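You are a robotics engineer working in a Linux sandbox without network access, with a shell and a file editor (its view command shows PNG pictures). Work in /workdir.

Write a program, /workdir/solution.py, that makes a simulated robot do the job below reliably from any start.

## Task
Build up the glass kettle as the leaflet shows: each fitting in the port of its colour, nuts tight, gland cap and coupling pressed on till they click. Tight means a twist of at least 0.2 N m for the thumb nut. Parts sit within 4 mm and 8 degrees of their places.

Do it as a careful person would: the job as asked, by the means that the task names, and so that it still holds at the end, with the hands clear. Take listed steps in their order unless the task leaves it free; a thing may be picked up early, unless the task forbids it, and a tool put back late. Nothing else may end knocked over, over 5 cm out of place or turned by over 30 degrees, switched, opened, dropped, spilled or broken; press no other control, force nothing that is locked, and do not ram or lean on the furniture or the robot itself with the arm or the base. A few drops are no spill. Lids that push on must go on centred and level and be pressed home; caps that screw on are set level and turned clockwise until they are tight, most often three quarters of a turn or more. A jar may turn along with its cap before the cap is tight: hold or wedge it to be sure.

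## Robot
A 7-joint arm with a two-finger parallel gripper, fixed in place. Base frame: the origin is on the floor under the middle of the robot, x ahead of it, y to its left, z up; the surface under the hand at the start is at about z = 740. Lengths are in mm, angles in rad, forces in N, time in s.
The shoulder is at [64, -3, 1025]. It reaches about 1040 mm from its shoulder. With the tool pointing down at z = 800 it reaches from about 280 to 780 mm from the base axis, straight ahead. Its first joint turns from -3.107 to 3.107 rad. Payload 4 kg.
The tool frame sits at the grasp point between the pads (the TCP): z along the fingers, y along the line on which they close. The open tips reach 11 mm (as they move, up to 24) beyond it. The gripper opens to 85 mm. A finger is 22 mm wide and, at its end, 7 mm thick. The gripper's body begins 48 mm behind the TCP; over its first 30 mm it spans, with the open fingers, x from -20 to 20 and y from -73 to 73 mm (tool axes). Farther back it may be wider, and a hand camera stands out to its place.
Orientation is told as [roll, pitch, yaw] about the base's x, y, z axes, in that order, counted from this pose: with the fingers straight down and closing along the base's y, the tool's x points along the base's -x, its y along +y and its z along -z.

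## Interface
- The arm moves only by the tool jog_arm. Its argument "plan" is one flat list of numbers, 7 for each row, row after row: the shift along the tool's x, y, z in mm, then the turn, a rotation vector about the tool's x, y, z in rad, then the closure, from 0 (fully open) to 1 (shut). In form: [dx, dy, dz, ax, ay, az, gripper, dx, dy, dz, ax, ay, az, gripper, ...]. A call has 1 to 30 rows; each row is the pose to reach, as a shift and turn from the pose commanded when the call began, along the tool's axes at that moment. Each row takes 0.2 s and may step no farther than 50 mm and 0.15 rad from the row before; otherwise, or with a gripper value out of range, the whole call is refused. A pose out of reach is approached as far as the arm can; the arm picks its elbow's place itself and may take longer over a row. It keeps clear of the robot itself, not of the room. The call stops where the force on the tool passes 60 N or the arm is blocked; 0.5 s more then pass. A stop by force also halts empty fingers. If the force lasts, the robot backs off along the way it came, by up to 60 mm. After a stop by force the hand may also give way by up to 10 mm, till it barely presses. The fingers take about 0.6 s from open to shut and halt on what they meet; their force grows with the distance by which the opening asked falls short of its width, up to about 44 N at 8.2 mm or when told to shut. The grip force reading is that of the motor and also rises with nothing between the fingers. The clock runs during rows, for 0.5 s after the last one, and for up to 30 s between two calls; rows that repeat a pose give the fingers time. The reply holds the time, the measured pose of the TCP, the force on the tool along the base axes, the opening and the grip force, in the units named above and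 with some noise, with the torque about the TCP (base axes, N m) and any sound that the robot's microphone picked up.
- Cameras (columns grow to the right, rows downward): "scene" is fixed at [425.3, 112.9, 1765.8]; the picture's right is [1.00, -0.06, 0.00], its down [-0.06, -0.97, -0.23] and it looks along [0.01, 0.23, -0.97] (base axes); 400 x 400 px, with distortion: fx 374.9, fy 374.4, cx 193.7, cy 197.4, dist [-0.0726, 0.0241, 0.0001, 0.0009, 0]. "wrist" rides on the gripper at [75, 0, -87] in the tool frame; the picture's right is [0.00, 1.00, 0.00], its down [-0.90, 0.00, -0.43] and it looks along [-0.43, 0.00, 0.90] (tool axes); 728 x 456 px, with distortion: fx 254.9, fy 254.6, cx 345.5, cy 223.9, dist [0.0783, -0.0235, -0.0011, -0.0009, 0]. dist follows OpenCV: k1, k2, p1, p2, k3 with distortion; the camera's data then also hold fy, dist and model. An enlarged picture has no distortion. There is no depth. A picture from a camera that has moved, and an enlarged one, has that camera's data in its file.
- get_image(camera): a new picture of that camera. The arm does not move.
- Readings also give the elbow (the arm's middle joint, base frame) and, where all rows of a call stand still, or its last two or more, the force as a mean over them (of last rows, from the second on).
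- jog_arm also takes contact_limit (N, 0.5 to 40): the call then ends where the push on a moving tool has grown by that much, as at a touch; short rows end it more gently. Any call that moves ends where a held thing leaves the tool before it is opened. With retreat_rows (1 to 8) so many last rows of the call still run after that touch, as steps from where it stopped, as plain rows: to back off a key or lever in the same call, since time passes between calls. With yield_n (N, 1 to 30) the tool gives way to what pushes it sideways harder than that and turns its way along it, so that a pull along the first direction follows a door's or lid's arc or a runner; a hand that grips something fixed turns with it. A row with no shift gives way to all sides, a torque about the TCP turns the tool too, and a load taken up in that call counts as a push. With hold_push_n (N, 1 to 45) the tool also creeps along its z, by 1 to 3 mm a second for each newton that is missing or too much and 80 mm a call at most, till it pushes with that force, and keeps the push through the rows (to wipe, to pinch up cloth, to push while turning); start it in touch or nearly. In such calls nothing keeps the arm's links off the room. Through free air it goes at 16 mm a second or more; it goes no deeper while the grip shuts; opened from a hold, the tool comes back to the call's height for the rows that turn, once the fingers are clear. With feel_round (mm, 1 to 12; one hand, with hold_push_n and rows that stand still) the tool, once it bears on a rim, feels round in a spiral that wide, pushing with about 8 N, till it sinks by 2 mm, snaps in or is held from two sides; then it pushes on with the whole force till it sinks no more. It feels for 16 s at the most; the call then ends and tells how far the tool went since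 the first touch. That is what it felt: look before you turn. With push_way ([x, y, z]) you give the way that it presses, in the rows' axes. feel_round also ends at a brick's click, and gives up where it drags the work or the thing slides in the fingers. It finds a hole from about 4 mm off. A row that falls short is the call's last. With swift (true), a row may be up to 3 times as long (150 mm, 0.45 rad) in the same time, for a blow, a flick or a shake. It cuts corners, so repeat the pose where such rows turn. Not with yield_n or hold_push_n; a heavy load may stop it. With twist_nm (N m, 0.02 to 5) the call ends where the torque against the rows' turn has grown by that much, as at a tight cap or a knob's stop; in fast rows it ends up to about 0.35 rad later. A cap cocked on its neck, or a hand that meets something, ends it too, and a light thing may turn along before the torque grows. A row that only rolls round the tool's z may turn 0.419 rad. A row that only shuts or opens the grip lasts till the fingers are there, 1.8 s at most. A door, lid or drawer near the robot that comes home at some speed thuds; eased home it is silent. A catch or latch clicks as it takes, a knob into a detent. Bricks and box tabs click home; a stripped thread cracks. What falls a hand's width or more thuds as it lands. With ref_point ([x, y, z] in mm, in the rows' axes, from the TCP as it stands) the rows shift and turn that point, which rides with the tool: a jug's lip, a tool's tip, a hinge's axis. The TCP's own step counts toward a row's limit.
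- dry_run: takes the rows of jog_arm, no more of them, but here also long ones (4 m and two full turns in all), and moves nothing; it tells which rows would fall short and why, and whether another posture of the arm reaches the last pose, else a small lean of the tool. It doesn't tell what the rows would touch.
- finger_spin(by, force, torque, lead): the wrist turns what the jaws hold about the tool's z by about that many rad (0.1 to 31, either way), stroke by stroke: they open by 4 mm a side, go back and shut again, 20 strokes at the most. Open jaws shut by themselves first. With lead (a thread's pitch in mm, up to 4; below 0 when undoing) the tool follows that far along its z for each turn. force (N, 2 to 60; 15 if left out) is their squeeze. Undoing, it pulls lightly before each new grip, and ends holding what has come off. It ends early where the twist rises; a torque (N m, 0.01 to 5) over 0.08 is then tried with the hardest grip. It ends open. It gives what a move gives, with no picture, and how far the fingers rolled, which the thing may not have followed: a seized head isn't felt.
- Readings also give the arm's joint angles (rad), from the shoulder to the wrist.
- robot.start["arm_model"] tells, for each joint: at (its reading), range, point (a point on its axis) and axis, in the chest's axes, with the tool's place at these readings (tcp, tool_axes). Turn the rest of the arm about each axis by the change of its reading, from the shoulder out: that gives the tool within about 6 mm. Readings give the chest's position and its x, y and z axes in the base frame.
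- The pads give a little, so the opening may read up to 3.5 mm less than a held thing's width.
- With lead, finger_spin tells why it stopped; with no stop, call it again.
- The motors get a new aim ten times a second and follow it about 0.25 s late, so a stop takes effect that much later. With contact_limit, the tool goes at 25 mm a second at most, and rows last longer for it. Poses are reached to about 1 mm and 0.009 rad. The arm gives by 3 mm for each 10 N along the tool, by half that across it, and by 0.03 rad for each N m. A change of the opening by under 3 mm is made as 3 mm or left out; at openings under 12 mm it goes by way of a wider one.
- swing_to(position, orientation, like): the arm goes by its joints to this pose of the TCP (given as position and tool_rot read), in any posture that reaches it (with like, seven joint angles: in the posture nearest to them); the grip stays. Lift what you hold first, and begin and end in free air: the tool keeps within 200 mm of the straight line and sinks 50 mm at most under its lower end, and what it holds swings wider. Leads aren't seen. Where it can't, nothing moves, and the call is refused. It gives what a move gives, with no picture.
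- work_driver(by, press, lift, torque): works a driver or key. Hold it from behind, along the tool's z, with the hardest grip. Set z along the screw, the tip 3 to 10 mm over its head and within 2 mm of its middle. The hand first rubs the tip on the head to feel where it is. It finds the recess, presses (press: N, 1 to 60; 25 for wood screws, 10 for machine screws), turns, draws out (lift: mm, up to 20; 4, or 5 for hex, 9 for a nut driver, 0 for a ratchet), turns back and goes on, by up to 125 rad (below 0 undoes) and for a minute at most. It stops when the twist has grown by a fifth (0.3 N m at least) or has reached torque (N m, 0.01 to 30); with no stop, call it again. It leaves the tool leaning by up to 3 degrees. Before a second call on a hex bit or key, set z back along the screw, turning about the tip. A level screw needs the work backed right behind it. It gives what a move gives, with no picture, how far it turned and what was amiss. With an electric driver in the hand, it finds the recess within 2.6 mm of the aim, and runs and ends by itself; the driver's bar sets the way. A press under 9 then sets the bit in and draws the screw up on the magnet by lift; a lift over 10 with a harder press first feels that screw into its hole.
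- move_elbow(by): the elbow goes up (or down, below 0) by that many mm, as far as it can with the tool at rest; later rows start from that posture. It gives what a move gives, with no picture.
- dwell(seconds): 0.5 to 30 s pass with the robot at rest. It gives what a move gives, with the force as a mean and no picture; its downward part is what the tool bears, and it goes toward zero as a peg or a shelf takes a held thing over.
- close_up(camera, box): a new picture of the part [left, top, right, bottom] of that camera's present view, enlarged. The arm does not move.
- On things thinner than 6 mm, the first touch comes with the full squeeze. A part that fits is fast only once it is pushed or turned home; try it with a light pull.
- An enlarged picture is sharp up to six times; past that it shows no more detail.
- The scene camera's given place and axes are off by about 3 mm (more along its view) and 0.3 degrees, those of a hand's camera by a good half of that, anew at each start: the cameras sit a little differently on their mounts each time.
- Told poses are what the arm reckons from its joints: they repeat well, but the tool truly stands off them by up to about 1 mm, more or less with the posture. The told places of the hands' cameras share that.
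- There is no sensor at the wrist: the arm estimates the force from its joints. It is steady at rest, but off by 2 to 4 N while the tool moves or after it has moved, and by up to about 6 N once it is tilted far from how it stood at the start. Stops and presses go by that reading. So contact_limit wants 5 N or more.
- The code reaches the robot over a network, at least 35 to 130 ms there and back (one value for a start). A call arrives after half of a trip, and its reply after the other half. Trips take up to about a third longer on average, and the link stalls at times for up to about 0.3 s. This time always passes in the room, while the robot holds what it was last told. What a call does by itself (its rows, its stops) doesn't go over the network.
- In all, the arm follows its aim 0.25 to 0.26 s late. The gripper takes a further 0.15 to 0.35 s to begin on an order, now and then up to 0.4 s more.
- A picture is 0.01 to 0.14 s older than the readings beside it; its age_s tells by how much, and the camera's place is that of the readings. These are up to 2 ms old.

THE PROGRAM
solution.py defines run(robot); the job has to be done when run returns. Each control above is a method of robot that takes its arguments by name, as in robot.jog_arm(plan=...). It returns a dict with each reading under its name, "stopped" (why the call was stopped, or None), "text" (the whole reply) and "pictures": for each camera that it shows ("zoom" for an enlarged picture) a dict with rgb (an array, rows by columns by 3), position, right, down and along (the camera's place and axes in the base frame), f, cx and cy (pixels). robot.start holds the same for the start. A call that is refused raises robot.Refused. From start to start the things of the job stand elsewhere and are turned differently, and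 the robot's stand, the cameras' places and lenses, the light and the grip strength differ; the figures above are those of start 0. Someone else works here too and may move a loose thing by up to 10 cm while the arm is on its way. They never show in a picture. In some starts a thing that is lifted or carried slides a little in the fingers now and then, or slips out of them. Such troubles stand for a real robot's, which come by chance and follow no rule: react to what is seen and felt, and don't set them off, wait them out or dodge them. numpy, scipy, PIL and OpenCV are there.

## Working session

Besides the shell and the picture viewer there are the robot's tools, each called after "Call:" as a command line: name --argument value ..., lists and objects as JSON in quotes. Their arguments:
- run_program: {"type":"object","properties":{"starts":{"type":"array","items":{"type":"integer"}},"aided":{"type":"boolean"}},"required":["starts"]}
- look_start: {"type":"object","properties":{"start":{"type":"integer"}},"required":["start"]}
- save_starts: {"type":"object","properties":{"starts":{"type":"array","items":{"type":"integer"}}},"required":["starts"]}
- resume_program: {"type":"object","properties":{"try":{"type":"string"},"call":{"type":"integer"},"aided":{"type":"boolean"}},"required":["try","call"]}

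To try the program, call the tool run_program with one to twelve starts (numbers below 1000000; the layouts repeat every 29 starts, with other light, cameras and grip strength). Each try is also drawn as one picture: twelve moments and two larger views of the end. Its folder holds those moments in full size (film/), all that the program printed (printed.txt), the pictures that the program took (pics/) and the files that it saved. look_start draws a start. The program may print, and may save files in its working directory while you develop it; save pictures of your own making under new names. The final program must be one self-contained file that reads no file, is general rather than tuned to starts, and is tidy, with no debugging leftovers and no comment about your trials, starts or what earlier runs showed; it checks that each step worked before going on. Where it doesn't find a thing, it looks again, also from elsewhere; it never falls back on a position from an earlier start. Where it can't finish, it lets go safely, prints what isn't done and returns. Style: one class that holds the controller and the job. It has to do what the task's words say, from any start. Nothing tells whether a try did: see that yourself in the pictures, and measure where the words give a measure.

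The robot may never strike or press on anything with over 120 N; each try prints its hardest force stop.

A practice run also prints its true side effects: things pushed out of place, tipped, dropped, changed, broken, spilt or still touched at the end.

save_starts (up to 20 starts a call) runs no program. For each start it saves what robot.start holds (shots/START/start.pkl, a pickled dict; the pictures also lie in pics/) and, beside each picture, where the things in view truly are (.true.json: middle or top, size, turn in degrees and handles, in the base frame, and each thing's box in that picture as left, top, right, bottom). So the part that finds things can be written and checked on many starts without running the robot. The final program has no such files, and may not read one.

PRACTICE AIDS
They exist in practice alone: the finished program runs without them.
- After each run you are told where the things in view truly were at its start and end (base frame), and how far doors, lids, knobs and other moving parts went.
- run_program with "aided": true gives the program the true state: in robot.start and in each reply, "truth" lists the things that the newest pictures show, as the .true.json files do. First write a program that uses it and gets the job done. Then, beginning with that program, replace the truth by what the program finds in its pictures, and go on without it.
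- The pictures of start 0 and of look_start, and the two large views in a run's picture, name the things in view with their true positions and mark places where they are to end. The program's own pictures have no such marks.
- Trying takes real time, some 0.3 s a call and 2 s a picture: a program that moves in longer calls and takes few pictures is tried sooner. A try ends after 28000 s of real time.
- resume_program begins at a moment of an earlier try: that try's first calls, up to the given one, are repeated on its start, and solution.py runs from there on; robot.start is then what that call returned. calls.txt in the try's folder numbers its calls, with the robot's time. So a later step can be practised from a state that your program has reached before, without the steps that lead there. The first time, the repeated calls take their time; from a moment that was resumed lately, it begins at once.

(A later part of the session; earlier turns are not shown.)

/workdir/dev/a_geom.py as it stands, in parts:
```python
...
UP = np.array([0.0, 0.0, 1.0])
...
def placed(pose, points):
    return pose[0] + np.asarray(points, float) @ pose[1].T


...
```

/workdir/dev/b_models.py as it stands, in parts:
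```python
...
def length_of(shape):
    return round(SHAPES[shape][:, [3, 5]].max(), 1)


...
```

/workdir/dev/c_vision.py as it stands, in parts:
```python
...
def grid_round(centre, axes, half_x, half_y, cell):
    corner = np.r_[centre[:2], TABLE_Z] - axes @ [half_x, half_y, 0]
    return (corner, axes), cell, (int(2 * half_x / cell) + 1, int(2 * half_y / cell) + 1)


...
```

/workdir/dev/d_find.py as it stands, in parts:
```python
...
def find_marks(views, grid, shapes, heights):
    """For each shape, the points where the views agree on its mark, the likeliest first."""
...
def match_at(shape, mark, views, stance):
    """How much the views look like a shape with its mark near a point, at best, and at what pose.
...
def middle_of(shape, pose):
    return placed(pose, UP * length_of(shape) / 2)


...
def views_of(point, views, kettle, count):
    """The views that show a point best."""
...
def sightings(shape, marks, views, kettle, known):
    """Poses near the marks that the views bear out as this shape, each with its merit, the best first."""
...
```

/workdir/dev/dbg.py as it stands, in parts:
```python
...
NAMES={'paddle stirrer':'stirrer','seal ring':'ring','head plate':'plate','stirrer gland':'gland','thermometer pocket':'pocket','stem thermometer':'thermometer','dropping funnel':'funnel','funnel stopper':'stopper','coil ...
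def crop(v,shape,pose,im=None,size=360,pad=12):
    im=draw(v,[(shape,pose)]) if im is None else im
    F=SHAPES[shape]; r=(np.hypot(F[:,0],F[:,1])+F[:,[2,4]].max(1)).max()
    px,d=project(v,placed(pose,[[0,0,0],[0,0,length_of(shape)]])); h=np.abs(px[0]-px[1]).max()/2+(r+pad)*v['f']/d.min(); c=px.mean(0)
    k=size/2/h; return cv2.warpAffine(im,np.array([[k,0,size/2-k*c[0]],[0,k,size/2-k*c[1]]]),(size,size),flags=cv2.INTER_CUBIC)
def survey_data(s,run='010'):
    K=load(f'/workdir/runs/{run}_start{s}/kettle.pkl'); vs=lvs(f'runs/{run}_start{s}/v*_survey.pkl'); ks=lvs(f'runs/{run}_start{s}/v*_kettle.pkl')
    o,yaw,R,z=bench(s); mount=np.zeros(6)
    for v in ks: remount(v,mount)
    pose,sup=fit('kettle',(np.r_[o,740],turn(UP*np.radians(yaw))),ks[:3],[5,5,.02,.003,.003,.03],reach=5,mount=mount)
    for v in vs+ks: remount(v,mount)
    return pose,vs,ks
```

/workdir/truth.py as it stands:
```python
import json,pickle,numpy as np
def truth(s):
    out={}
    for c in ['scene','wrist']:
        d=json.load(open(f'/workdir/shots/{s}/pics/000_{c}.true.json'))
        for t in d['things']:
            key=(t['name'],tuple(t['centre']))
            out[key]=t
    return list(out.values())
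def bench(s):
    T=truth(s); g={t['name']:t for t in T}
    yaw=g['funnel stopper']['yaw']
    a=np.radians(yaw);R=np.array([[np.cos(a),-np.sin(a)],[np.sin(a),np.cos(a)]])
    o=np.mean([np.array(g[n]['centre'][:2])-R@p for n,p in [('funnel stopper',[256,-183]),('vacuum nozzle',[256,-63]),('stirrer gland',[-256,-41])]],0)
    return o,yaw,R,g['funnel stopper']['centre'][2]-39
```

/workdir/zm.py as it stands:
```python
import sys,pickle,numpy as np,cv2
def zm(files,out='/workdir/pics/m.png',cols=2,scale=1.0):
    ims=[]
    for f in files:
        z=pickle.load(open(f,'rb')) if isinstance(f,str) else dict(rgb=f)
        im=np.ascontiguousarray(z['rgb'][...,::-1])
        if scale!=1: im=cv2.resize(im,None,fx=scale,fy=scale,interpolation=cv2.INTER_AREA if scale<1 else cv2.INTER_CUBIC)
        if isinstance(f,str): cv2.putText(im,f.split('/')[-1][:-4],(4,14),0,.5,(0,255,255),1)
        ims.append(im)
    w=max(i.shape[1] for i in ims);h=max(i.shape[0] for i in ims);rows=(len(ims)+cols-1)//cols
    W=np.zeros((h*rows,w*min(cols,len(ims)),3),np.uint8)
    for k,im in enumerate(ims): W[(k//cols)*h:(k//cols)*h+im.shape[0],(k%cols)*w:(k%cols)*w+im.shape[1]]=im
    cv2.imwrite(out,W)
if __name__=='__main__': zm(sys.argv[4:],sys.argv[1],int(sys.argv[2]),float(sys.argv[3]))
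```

```bash
cd /workdir && cat > dev/t5.py <<'E'
exec(open('/workdir/dev/dbg.py').read())
ims=[]
for a in sys.argv[1:]:
    s,n=a.split(':'); s=int(s)
    kp,vs,ks=survey_data(s); T=[t for t in truth(s) if NAMES.get(t['name'])==n][0]; c=np.array(T['centre'],float)
    grid=grid_round(placed(kp,[0,-10,0]),kp[1],420,300,2.5)
    M=find_marks(vs,grid,[n,'plate','nut'],np.arange(6,140,6.)); m=M[n]
    known=[('kettle',kp)]; known+=[('plate',sightings('plate',M['plate'],vs,kp,known)[0][2])]; known+=[('nut',x[2]) for x in sightings('nut',M['nut'],vs,kp,known)[:3]]
    d=np.linalg.norm(m-c,axis=1); near=np.flatnonzero(d<length_of(n)/2+5)[:2]
    for k in near:
        ch=views_of(m[k],vs,kp,4); sc,p=match_at(n,m[k],ch,0); print(a,k,len(ch),round(sc,2),(middle_of(n,p)-c).round(),p[1][:,2].round(2))
    f=sightings(n,m,vs,kp,known)[:5]; print([(round(x[0],2),round(x[1],2),round(x[2][1][2,2],1)) for x in f])
    for x in (f+f)[:5]:
        ims.append(crop(views_of(placed(x[2],UP*MARKS[n][0]),vs,kp,4)[0],n,x[2],size=280,pad=20))
zm(ims,cols=5)
E
python3 dev/t5.py 2:stirrer 8:thermometer 19:stirrer 17:gland 21:cap 2>&1 | sed 's/np.float64//g'
```

```text
2:stirrer 7 4 0.43 [-1. 35. 49.] [-0.1  -0.61  0.79]
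2:stirrer 13 3 0.55 [-15.  29.   5.] [-0.44  0.9  -0.04]
[((0.63), (0.11), (1.0)), ((0.63), (0.09), (1.0)), ((0.63), (0.09), (1.0)), ((0.44), (0.25), (-1.0)), ((0.55), (0.13), (0.9))]
8:thermometer 11 4 0.59 [-3.  2.  3.] [-0.84  0.52  0.17]
8:thermometer 36 4 0.43 [  9. -32.  37.] [ 0.22 -0.26 -0.94]
[((0.58), (0.51), (-1.0)), ((0.65), (0.4), (-0.1)), ((0.74), (0.25), (1.0)), ((0.61), (0.35), (1.0)), ((0.65), (0.31), (0.9))]
19:stirrer 6 2 0.71 [-2.  1. -3.] [ 0.91 -0.4  -0.11]
19:stirrer 8 3 0.52 [ 91. -82.  52.] [ 0.34 -0.41  0.84]
[((0.59), (0.63), (-0.9)), ((0.71), (0.49), (-0.1)), ((0.53), (0.28), (-1.0)), ((0.64), (0.13), (1.0)), ((0.64), (0.11), (1.0))]
17:gland 4 4 0.35 [-1. 19.  8.] [ 0.01 -0.79  0.61]
17:gland 108 4 0.38 [  5.   7. -12.] [ 0.69 -0.72 -0.06]
[((0.51), (0.69), (1.0)), ((0.65), (0.54), (1.0)), ((0.37), (0.4), (1.0)), ((0.53), (0.23), (1.0)), ((0.49), (0.25), (1.0))]
21:cap 0 4 0.89 [1. 2. 4.] [ 0.68 -0.73 -0.01]
[((0.76), (0.66), (1.0)), ((0.83), (0.52), (0.2)), ((0.77), (0.51), (0.1)), ((0.66), (0.47), (1.0)), ((0.4), (0.15), (-1.0))]
```

View /workdir/pics/m.png

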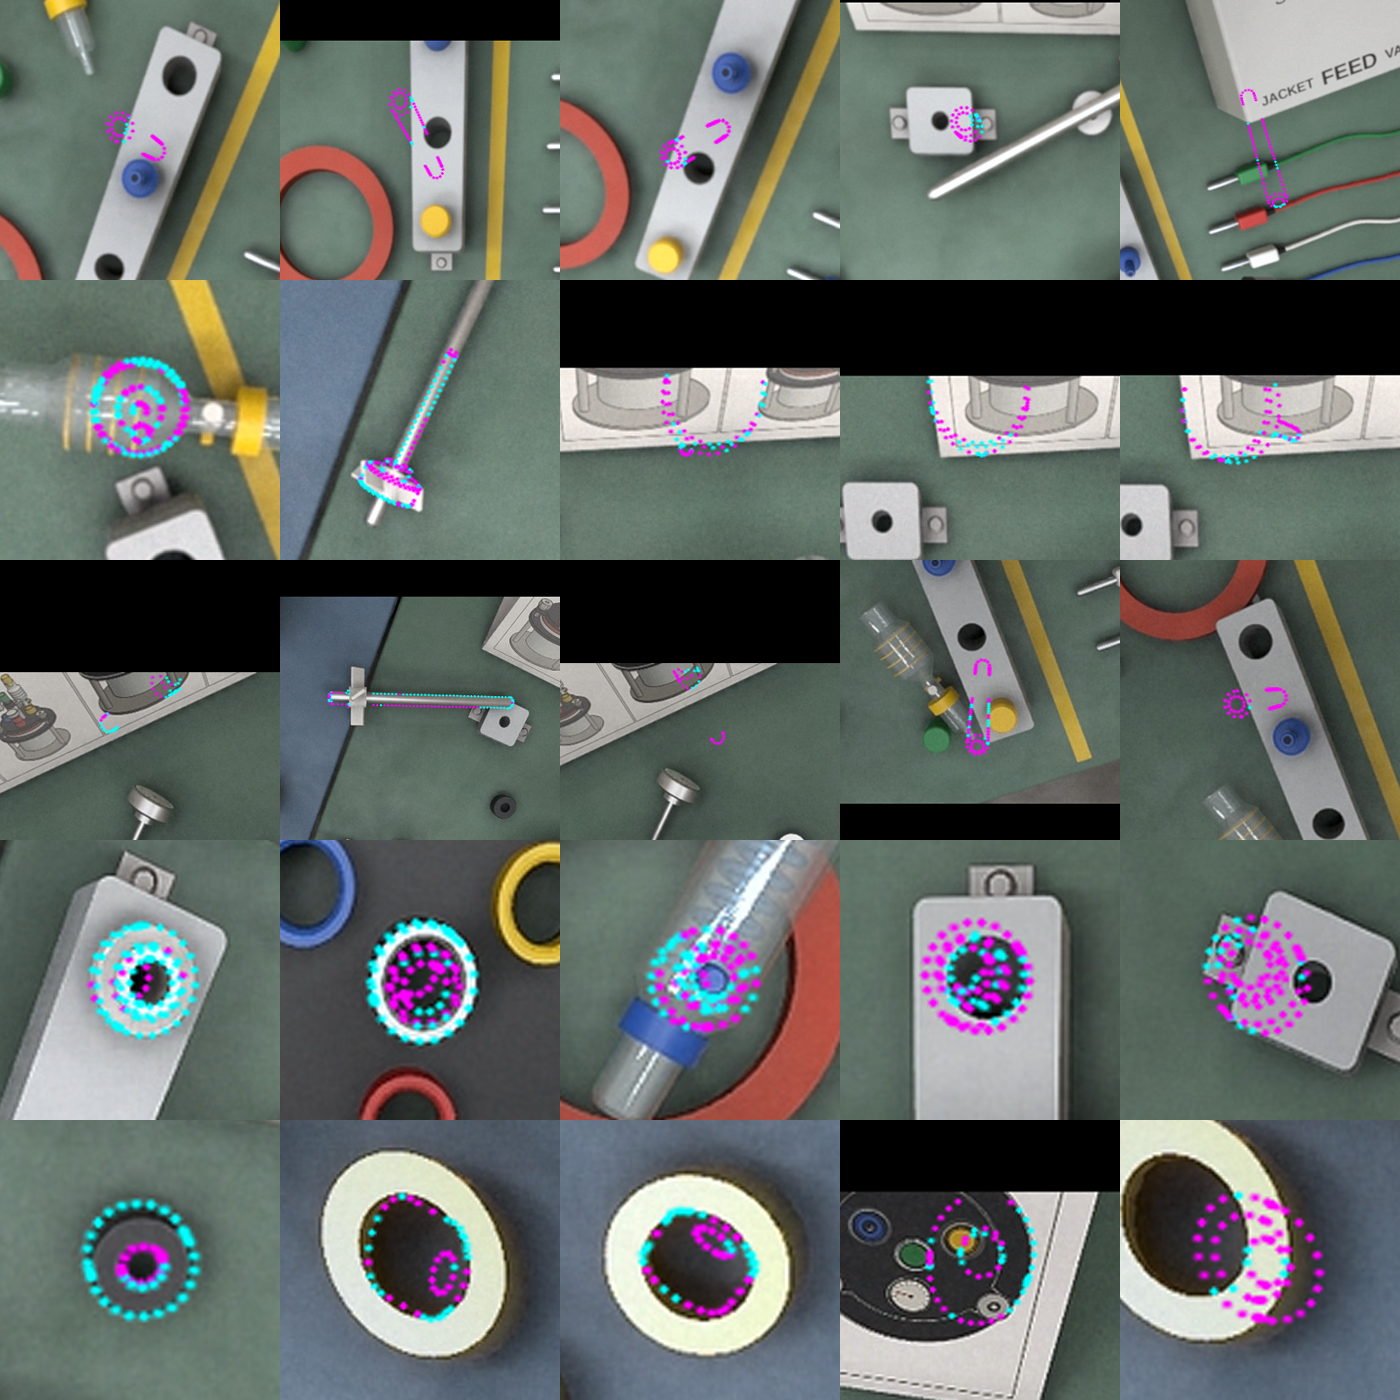

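```bash
cd /workdir && ls && ls dev && cat build.py && wc -l dev/*.py
```

```text
build.py
dev
mont.py
pics
runs
shots
solution.py
start0
truth.py
zm.py
a_geom.py
b_models.py
base0.py
bundle.py
c_vision.py
d_find.py
dbg.py
devhooks.py
f_arm.py
meas.py
mounts.pkl
t1.py
t2.py
t3.py
t4.py
t5.py
x1.py
x2.py
import glob,sys
# usage: build.py [exp.py]  -> solution.py ; without argument the final program
parts=[open(f).read() for f in sorted(glob.glob('/workdir/dev/[a-h]_*.py'))]
if len(sys.argv)>1: parts+=[open('/workdir/dev/devhooks.py').read(),open(sys.argv[1]).read()]
else: parts+=[open('/workdir/dev/z_run.py').read()]
open('/workdir/solution.py','w').write(''.join(parts))
   87 dev/a_geom.py
   99 dev/b_models.py
  106 dev/base0.py
   46 dev/bundle.py
  326 dev/c_vision.py
  216 dev/d_find.py
   33 dev/dbg.py
   29 dev/devhooks.py
  148 dev/f_arm.py
   36 dev/meas.py
   31 dev/t1.py
   33 dev/t2.py
   10 dev/t3.py
   16 dev/t4.py
   15 dev/t5.py
   20 dev/x1.py
   36 dev/x2.py
 1287 total
```

```bash
cd /workdir && cat dev/a_geom.py dev/b_models.py
```

```text
"""Builds up the glass kettle in the order of its leaflet.

Every part is described as one or more solids of revolution. The hand camera finds the parts by
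their colours and measures them by fitting their edges, on the bench, in the fingers and in place.
Lengths are in mm, angles in rad; a pose is a pair (origin, axes) in the base frame.
"""
import itertools
from functools import lru_cache

import cv2
import numpy as np
from scipy import ndimage
from scipy.spatial.transform import Rotation

UP = np.array([0.0, 0.0, 1.0])
TOOL_DOWN = np.diag([-1.0, 1.0, -1.0])
TABLE_Z = 740.0
CAMERA_AT = np.array([75.0, 0.0, -87.5])
CAMERA_LEAN = 0.4454
WRIST_LENGTH = 310.0
OPEN = 85.0


# ---------------------------------------------------------------- geometry

def unit(v):
    v = np.asarray(v, float)
    return v / np.maximum(np.linalg.norm(v, axis=-1, keepdims=True), 1e-12)


def turn(vector):
    """Rotation matrices for rotation vectors."""
    return Rotation.from_rotvec(np.array(vector, float)).as_matrix()


def turn_of(matrix):
    """Rotation vectors for rotation matrices."""
    return Rotation.from_matrix(matrix).as_rotvec()


def heading(angle):
    return np.stack([np.cos(angle), np.sin(angle), np.zeros_like(angle)], -1)


def azimuth(v):
    return np.arctan2(v[1], v[0])


def wrap(angle):
    return (angle + np.pi) % (2 * np.pi) - np.pi


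def angle_between(a, b):
    return np.arccos(np.clip(unit(a) @ unit(b), -1, 1))


def frame(z, x=(0.8, 0.6, 0.01)):
    """Axes with the given z, and x as near to the given one as can be."""
    z = unit(z)
    y = unit(np.cross(z, x))
    return np.stack([np.cross(y, z), y, z], -1)


def tool_down(yaw, lean=0.0):
    """Tool axes with the fingers down; the camera is on the side opposite to yaw."""
    return turn(UP * yaw) @ TOOL_DOWN @ turn([0, lean, 0])


def compose(a, b):
    return a[0] + a[1] @ b[0], a[1] @ b[1]


def inverse(a):
    return -a[1].T @ a[0], a[1].T


def placed(pose, points):
    return pose[0] + np.asarray(points, float) @ pose[1].T


def sphere(count):
    """Evenly spread directions."""
    k = np.arange(count) + 0.5
    z = 1 - 2 * k / count
    return heading(k * np.pi * (3 - 5 ** 0.5)) * np.sqrt(1 - z * z)[:, None] + z[:, None] * UP


# ---------------------------------------------------------------- the parts and the hand

RED, YELLOW, BLUE, GREEN, BLACK, HOLE, WHITE, STEEL, MIRROR, GLASS, COIL, BLADES, AIR = range(13)

STUD_CIRCLE, STUD_TOP = 72.0, 140.0
STUDS = STUD_CIRCLE * heading(np.radians([90.0, 210.0, 330.0]))
PORTS = dict(zip((RED, YELLOW, BLUE), 37.0 * heading(np.radians([270.0, 30.0, 150.0]))))


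def solid(*outline, at=(0.0, 0.0)):
    """Faces (x, y, r0, h0, r1, h1, material) of a solid of revolution.

    The outline lists radius and height, and the material wherever it changes.
    """
    faces, material = [], None
    for a, b in zip(outline, outline[1:]):
        material = a[2] if len(a) > 2 else material
        faces.append((at[0], at[1], a[0], a[1], b[0], b[1] + 0.01 * (a[1] == b[1]), material))
    return faces


SHAPES = {name: np.array(faces, float) for name, faces in {
    "kettle": solid((83, 92, BLACK), (83, 95.3), (55.5, 95.3))
    + solid((61.5, 100, GLASS), (61.5, 104), (49.7, 104), (49.7, 92))
    + solid((11, 29, WHITE), (11, 41), (8.3, 41), (5.4, 38), (5.4, 29))
    + sum((solid((4, 95.3, STEEL), (4, 139), (3, 140, WHITE), (0, 140), at=p) for p in STUDS), []),
    "ring": solid((44, 0, RED), (60, 0), (60, 12), (44, 12), (44, 0)),
    "stirrer": solid((0, 0, STEEL), (3, 0), (5, 2), (5, 18, WHITE), (9, 18, BLADES), (9, 19), (25, 19),
                     (25, 35), (9, 35), (9, 36, WHITE), (5, 36, STEEL), (5, 178), (3, 180), (0, 180)),
    "plate": solid((0, 0, BLACK), (61, 0), (61, 10), (13.4, 10, MIRROR), (13.4, 44, WHITE), (10.7, 44, STEEL),
                   (9.4, 42.8, HOLE), (9.4, 0))
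    + sum((solid((4.8, 0, BLACK), (11, 0), (11, 10), (4.8, 10, HOLE), (4.8, 0), (0, 0), at=p)
           for p in STUDS), [])
    + sum((solid((13.4, 10, colour), (13.4, 26), (10.7, 26), (9.4, 24.8), (9.4, 10.1, HOLE), (0, 10.1), at=p)
           for colour, p in PORTS.items()), []),
    "nut": solid((4.1, 0, WHITE), (8, 0, MIRROR), (8, 5, WHITE), (12.4, 5, MIRROR), (12.4, 17, WHITE),
                 (4.1, 17, HOLE), (4.1, 0)),
    "gland": solid((5.4, 0, WHITE), (7.5, 0), (9, 2), (9, 21), (13, 21), (13, 37), (8.6, 37), (8.6, 45),
                   (7.7, 46), (5.4, 46, HOLE), (5.4, 0)),
    "cap": solid((9, 0, BLACK), (13, 0), (13, 13), (12, 14), (5.3, 14, HOLE), (5.3, 10), (9, 10), (9, 0)),
    "coupling": solid((5.2, 15, HOLE), (5.2, 0, GREEN), (11, 0), (11, 22), (0, 22)),
    "pocket": solid((0, 0, STEEL), (3, 0), (5, 2), (5, 46), (7, 46), (9, 49), (9, 68, RED), (12, 68),
                    (12, 84), (4.5, 84), (3, 82, HOLE), (3, 70), (0, 70)),
    "thermometer": solid((0, 0, STEEL), (0.7, 0), (2.5, 4), (2.5, 72), (8, 72), (8, 78), (16, 78), (17, 79),
                         (17, 89), (16, 90, WHITE), (0, 90)),
    "funnel": solid((0, 0, GLASS), (2.5, 0), (4, 12), (7, 12), (9, 15), (9, 34, YELLOW), (12, 34), (12, 43),
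                    (6, 43, GLASS), (6, 60), (17, 72), (17, 103), (12, 111), (12, 129), (8.3, 129), (8.3, 111))
    + sum((solid((17.3, h - 0.4, YELLOW), (17.3, h + 0.8)) for h in (78, 86, 94, 102)), []),
    "stopper": solid((0, 0, YELLOW), (5.5, 0), (7, 2), (7, 14), (11, 14), (11, 28), (9.5, 30), (0, 30)),
    "condenser": solid((6, 0, GLASS), (7, 0), (9, 3), (9, 22, BLUE), (12, 22), (12, 31), (8, 31, GLASS),
                       (16, 38, COIL), (16, 102, GLASS), (12, 107), (12, 126), (8.3, 126), (8.3, 107)),
    "nozzle": solid((2, 0, BLUE), (5.5, 0), (7, 2), (7, 14), (11, 14), (11, 27), (9.2, 29), (4.7, 29),
                    (4.7, 45.5), (3, 49), (2, 49, HOLE), (2, 0)),
}.items()}


def length_of(shape):
    return round(SHAPES[shape][:, [3, 5]].max(), 1)


def finger_reach(width):
    """How far the finger tips stand beyond the TCP at an opening."""
    return np.sqrt(57.5 ** 2 - (width / 2 - 5.7) ** 2) - 33.0


def hand_boxes(width):
    """The fingers, palm, camera and wrist as boxes (low corner, high corner) in the tool frame."""
    w, tip, boxes = width / 2, finger_reach(width), []
    for half, thick, near, far in ((11, 8, 0, 38), (8, 14.5, 5, 38), (14, 25, 38, 47), (19.5, 32, 47, 75)):
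        boxes += [((-half, w, tip - far), (half, w + thick, tip - near)),
                  ((-half, -w - thick, tip - far), (half, -w, tip - near))]
    return np.array(boxes + [((-20, -73, -104), (20, 73, -48)), ((-38, -38, -260), (38, 38, -103)),
                             ((-55, -20, -121), (-30, 20, -84)), ((38, -14, -125), (98, 14, -84)),
                             ((35, -48, -168), (78, 48, -138)), ((-58, -58, -365), (58, 58, -250))], float)


FINGERS_AND_PALM = slice(9)


@lru_cache(maxsize=None)
def surface_of(shape):
    """Points a few mm apart all over a shape."""
    points = []
    for x, y, r0, h0, r1, h1, _ in SHAPES[shape]:
        for share in np.linspace(0, 1, int(np.hypot(r1 - r0, h1 - h0) / 6) + 2):
            r, h = r0 + share * (r1 - r0), h0 + share * (h1 - h0)
            count = 4 * int(np.clip(r, 2, 5 + r / 5))
            points.append([x, y, h] + r * heading(np.arange(count) * 2 * np.pi / count))
    return np.unique(np.vstack(points).round(1), axis=0)


def clearance(pose, boxes, points, cap=40.0):
    """The least gap between boxes at a pose and the points or the table; below zero where they overlap."""
    local = (points - pose[0]) @ pose[1]
    local = local[((local > boxes[:, 0].min(0) - cap) & (local < boxes[:, 1].max(0) + cap)).all(1)][:, None]
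    gap = np.maximum(boxes[:, 0] - local, local - boxes[:, 1]).max(-1).min(initial=cap)
    return min(gap, pose[0][2] + (boxes * pose[1][2]).min(1).sum(-1).min() - TABLE_Z)
```

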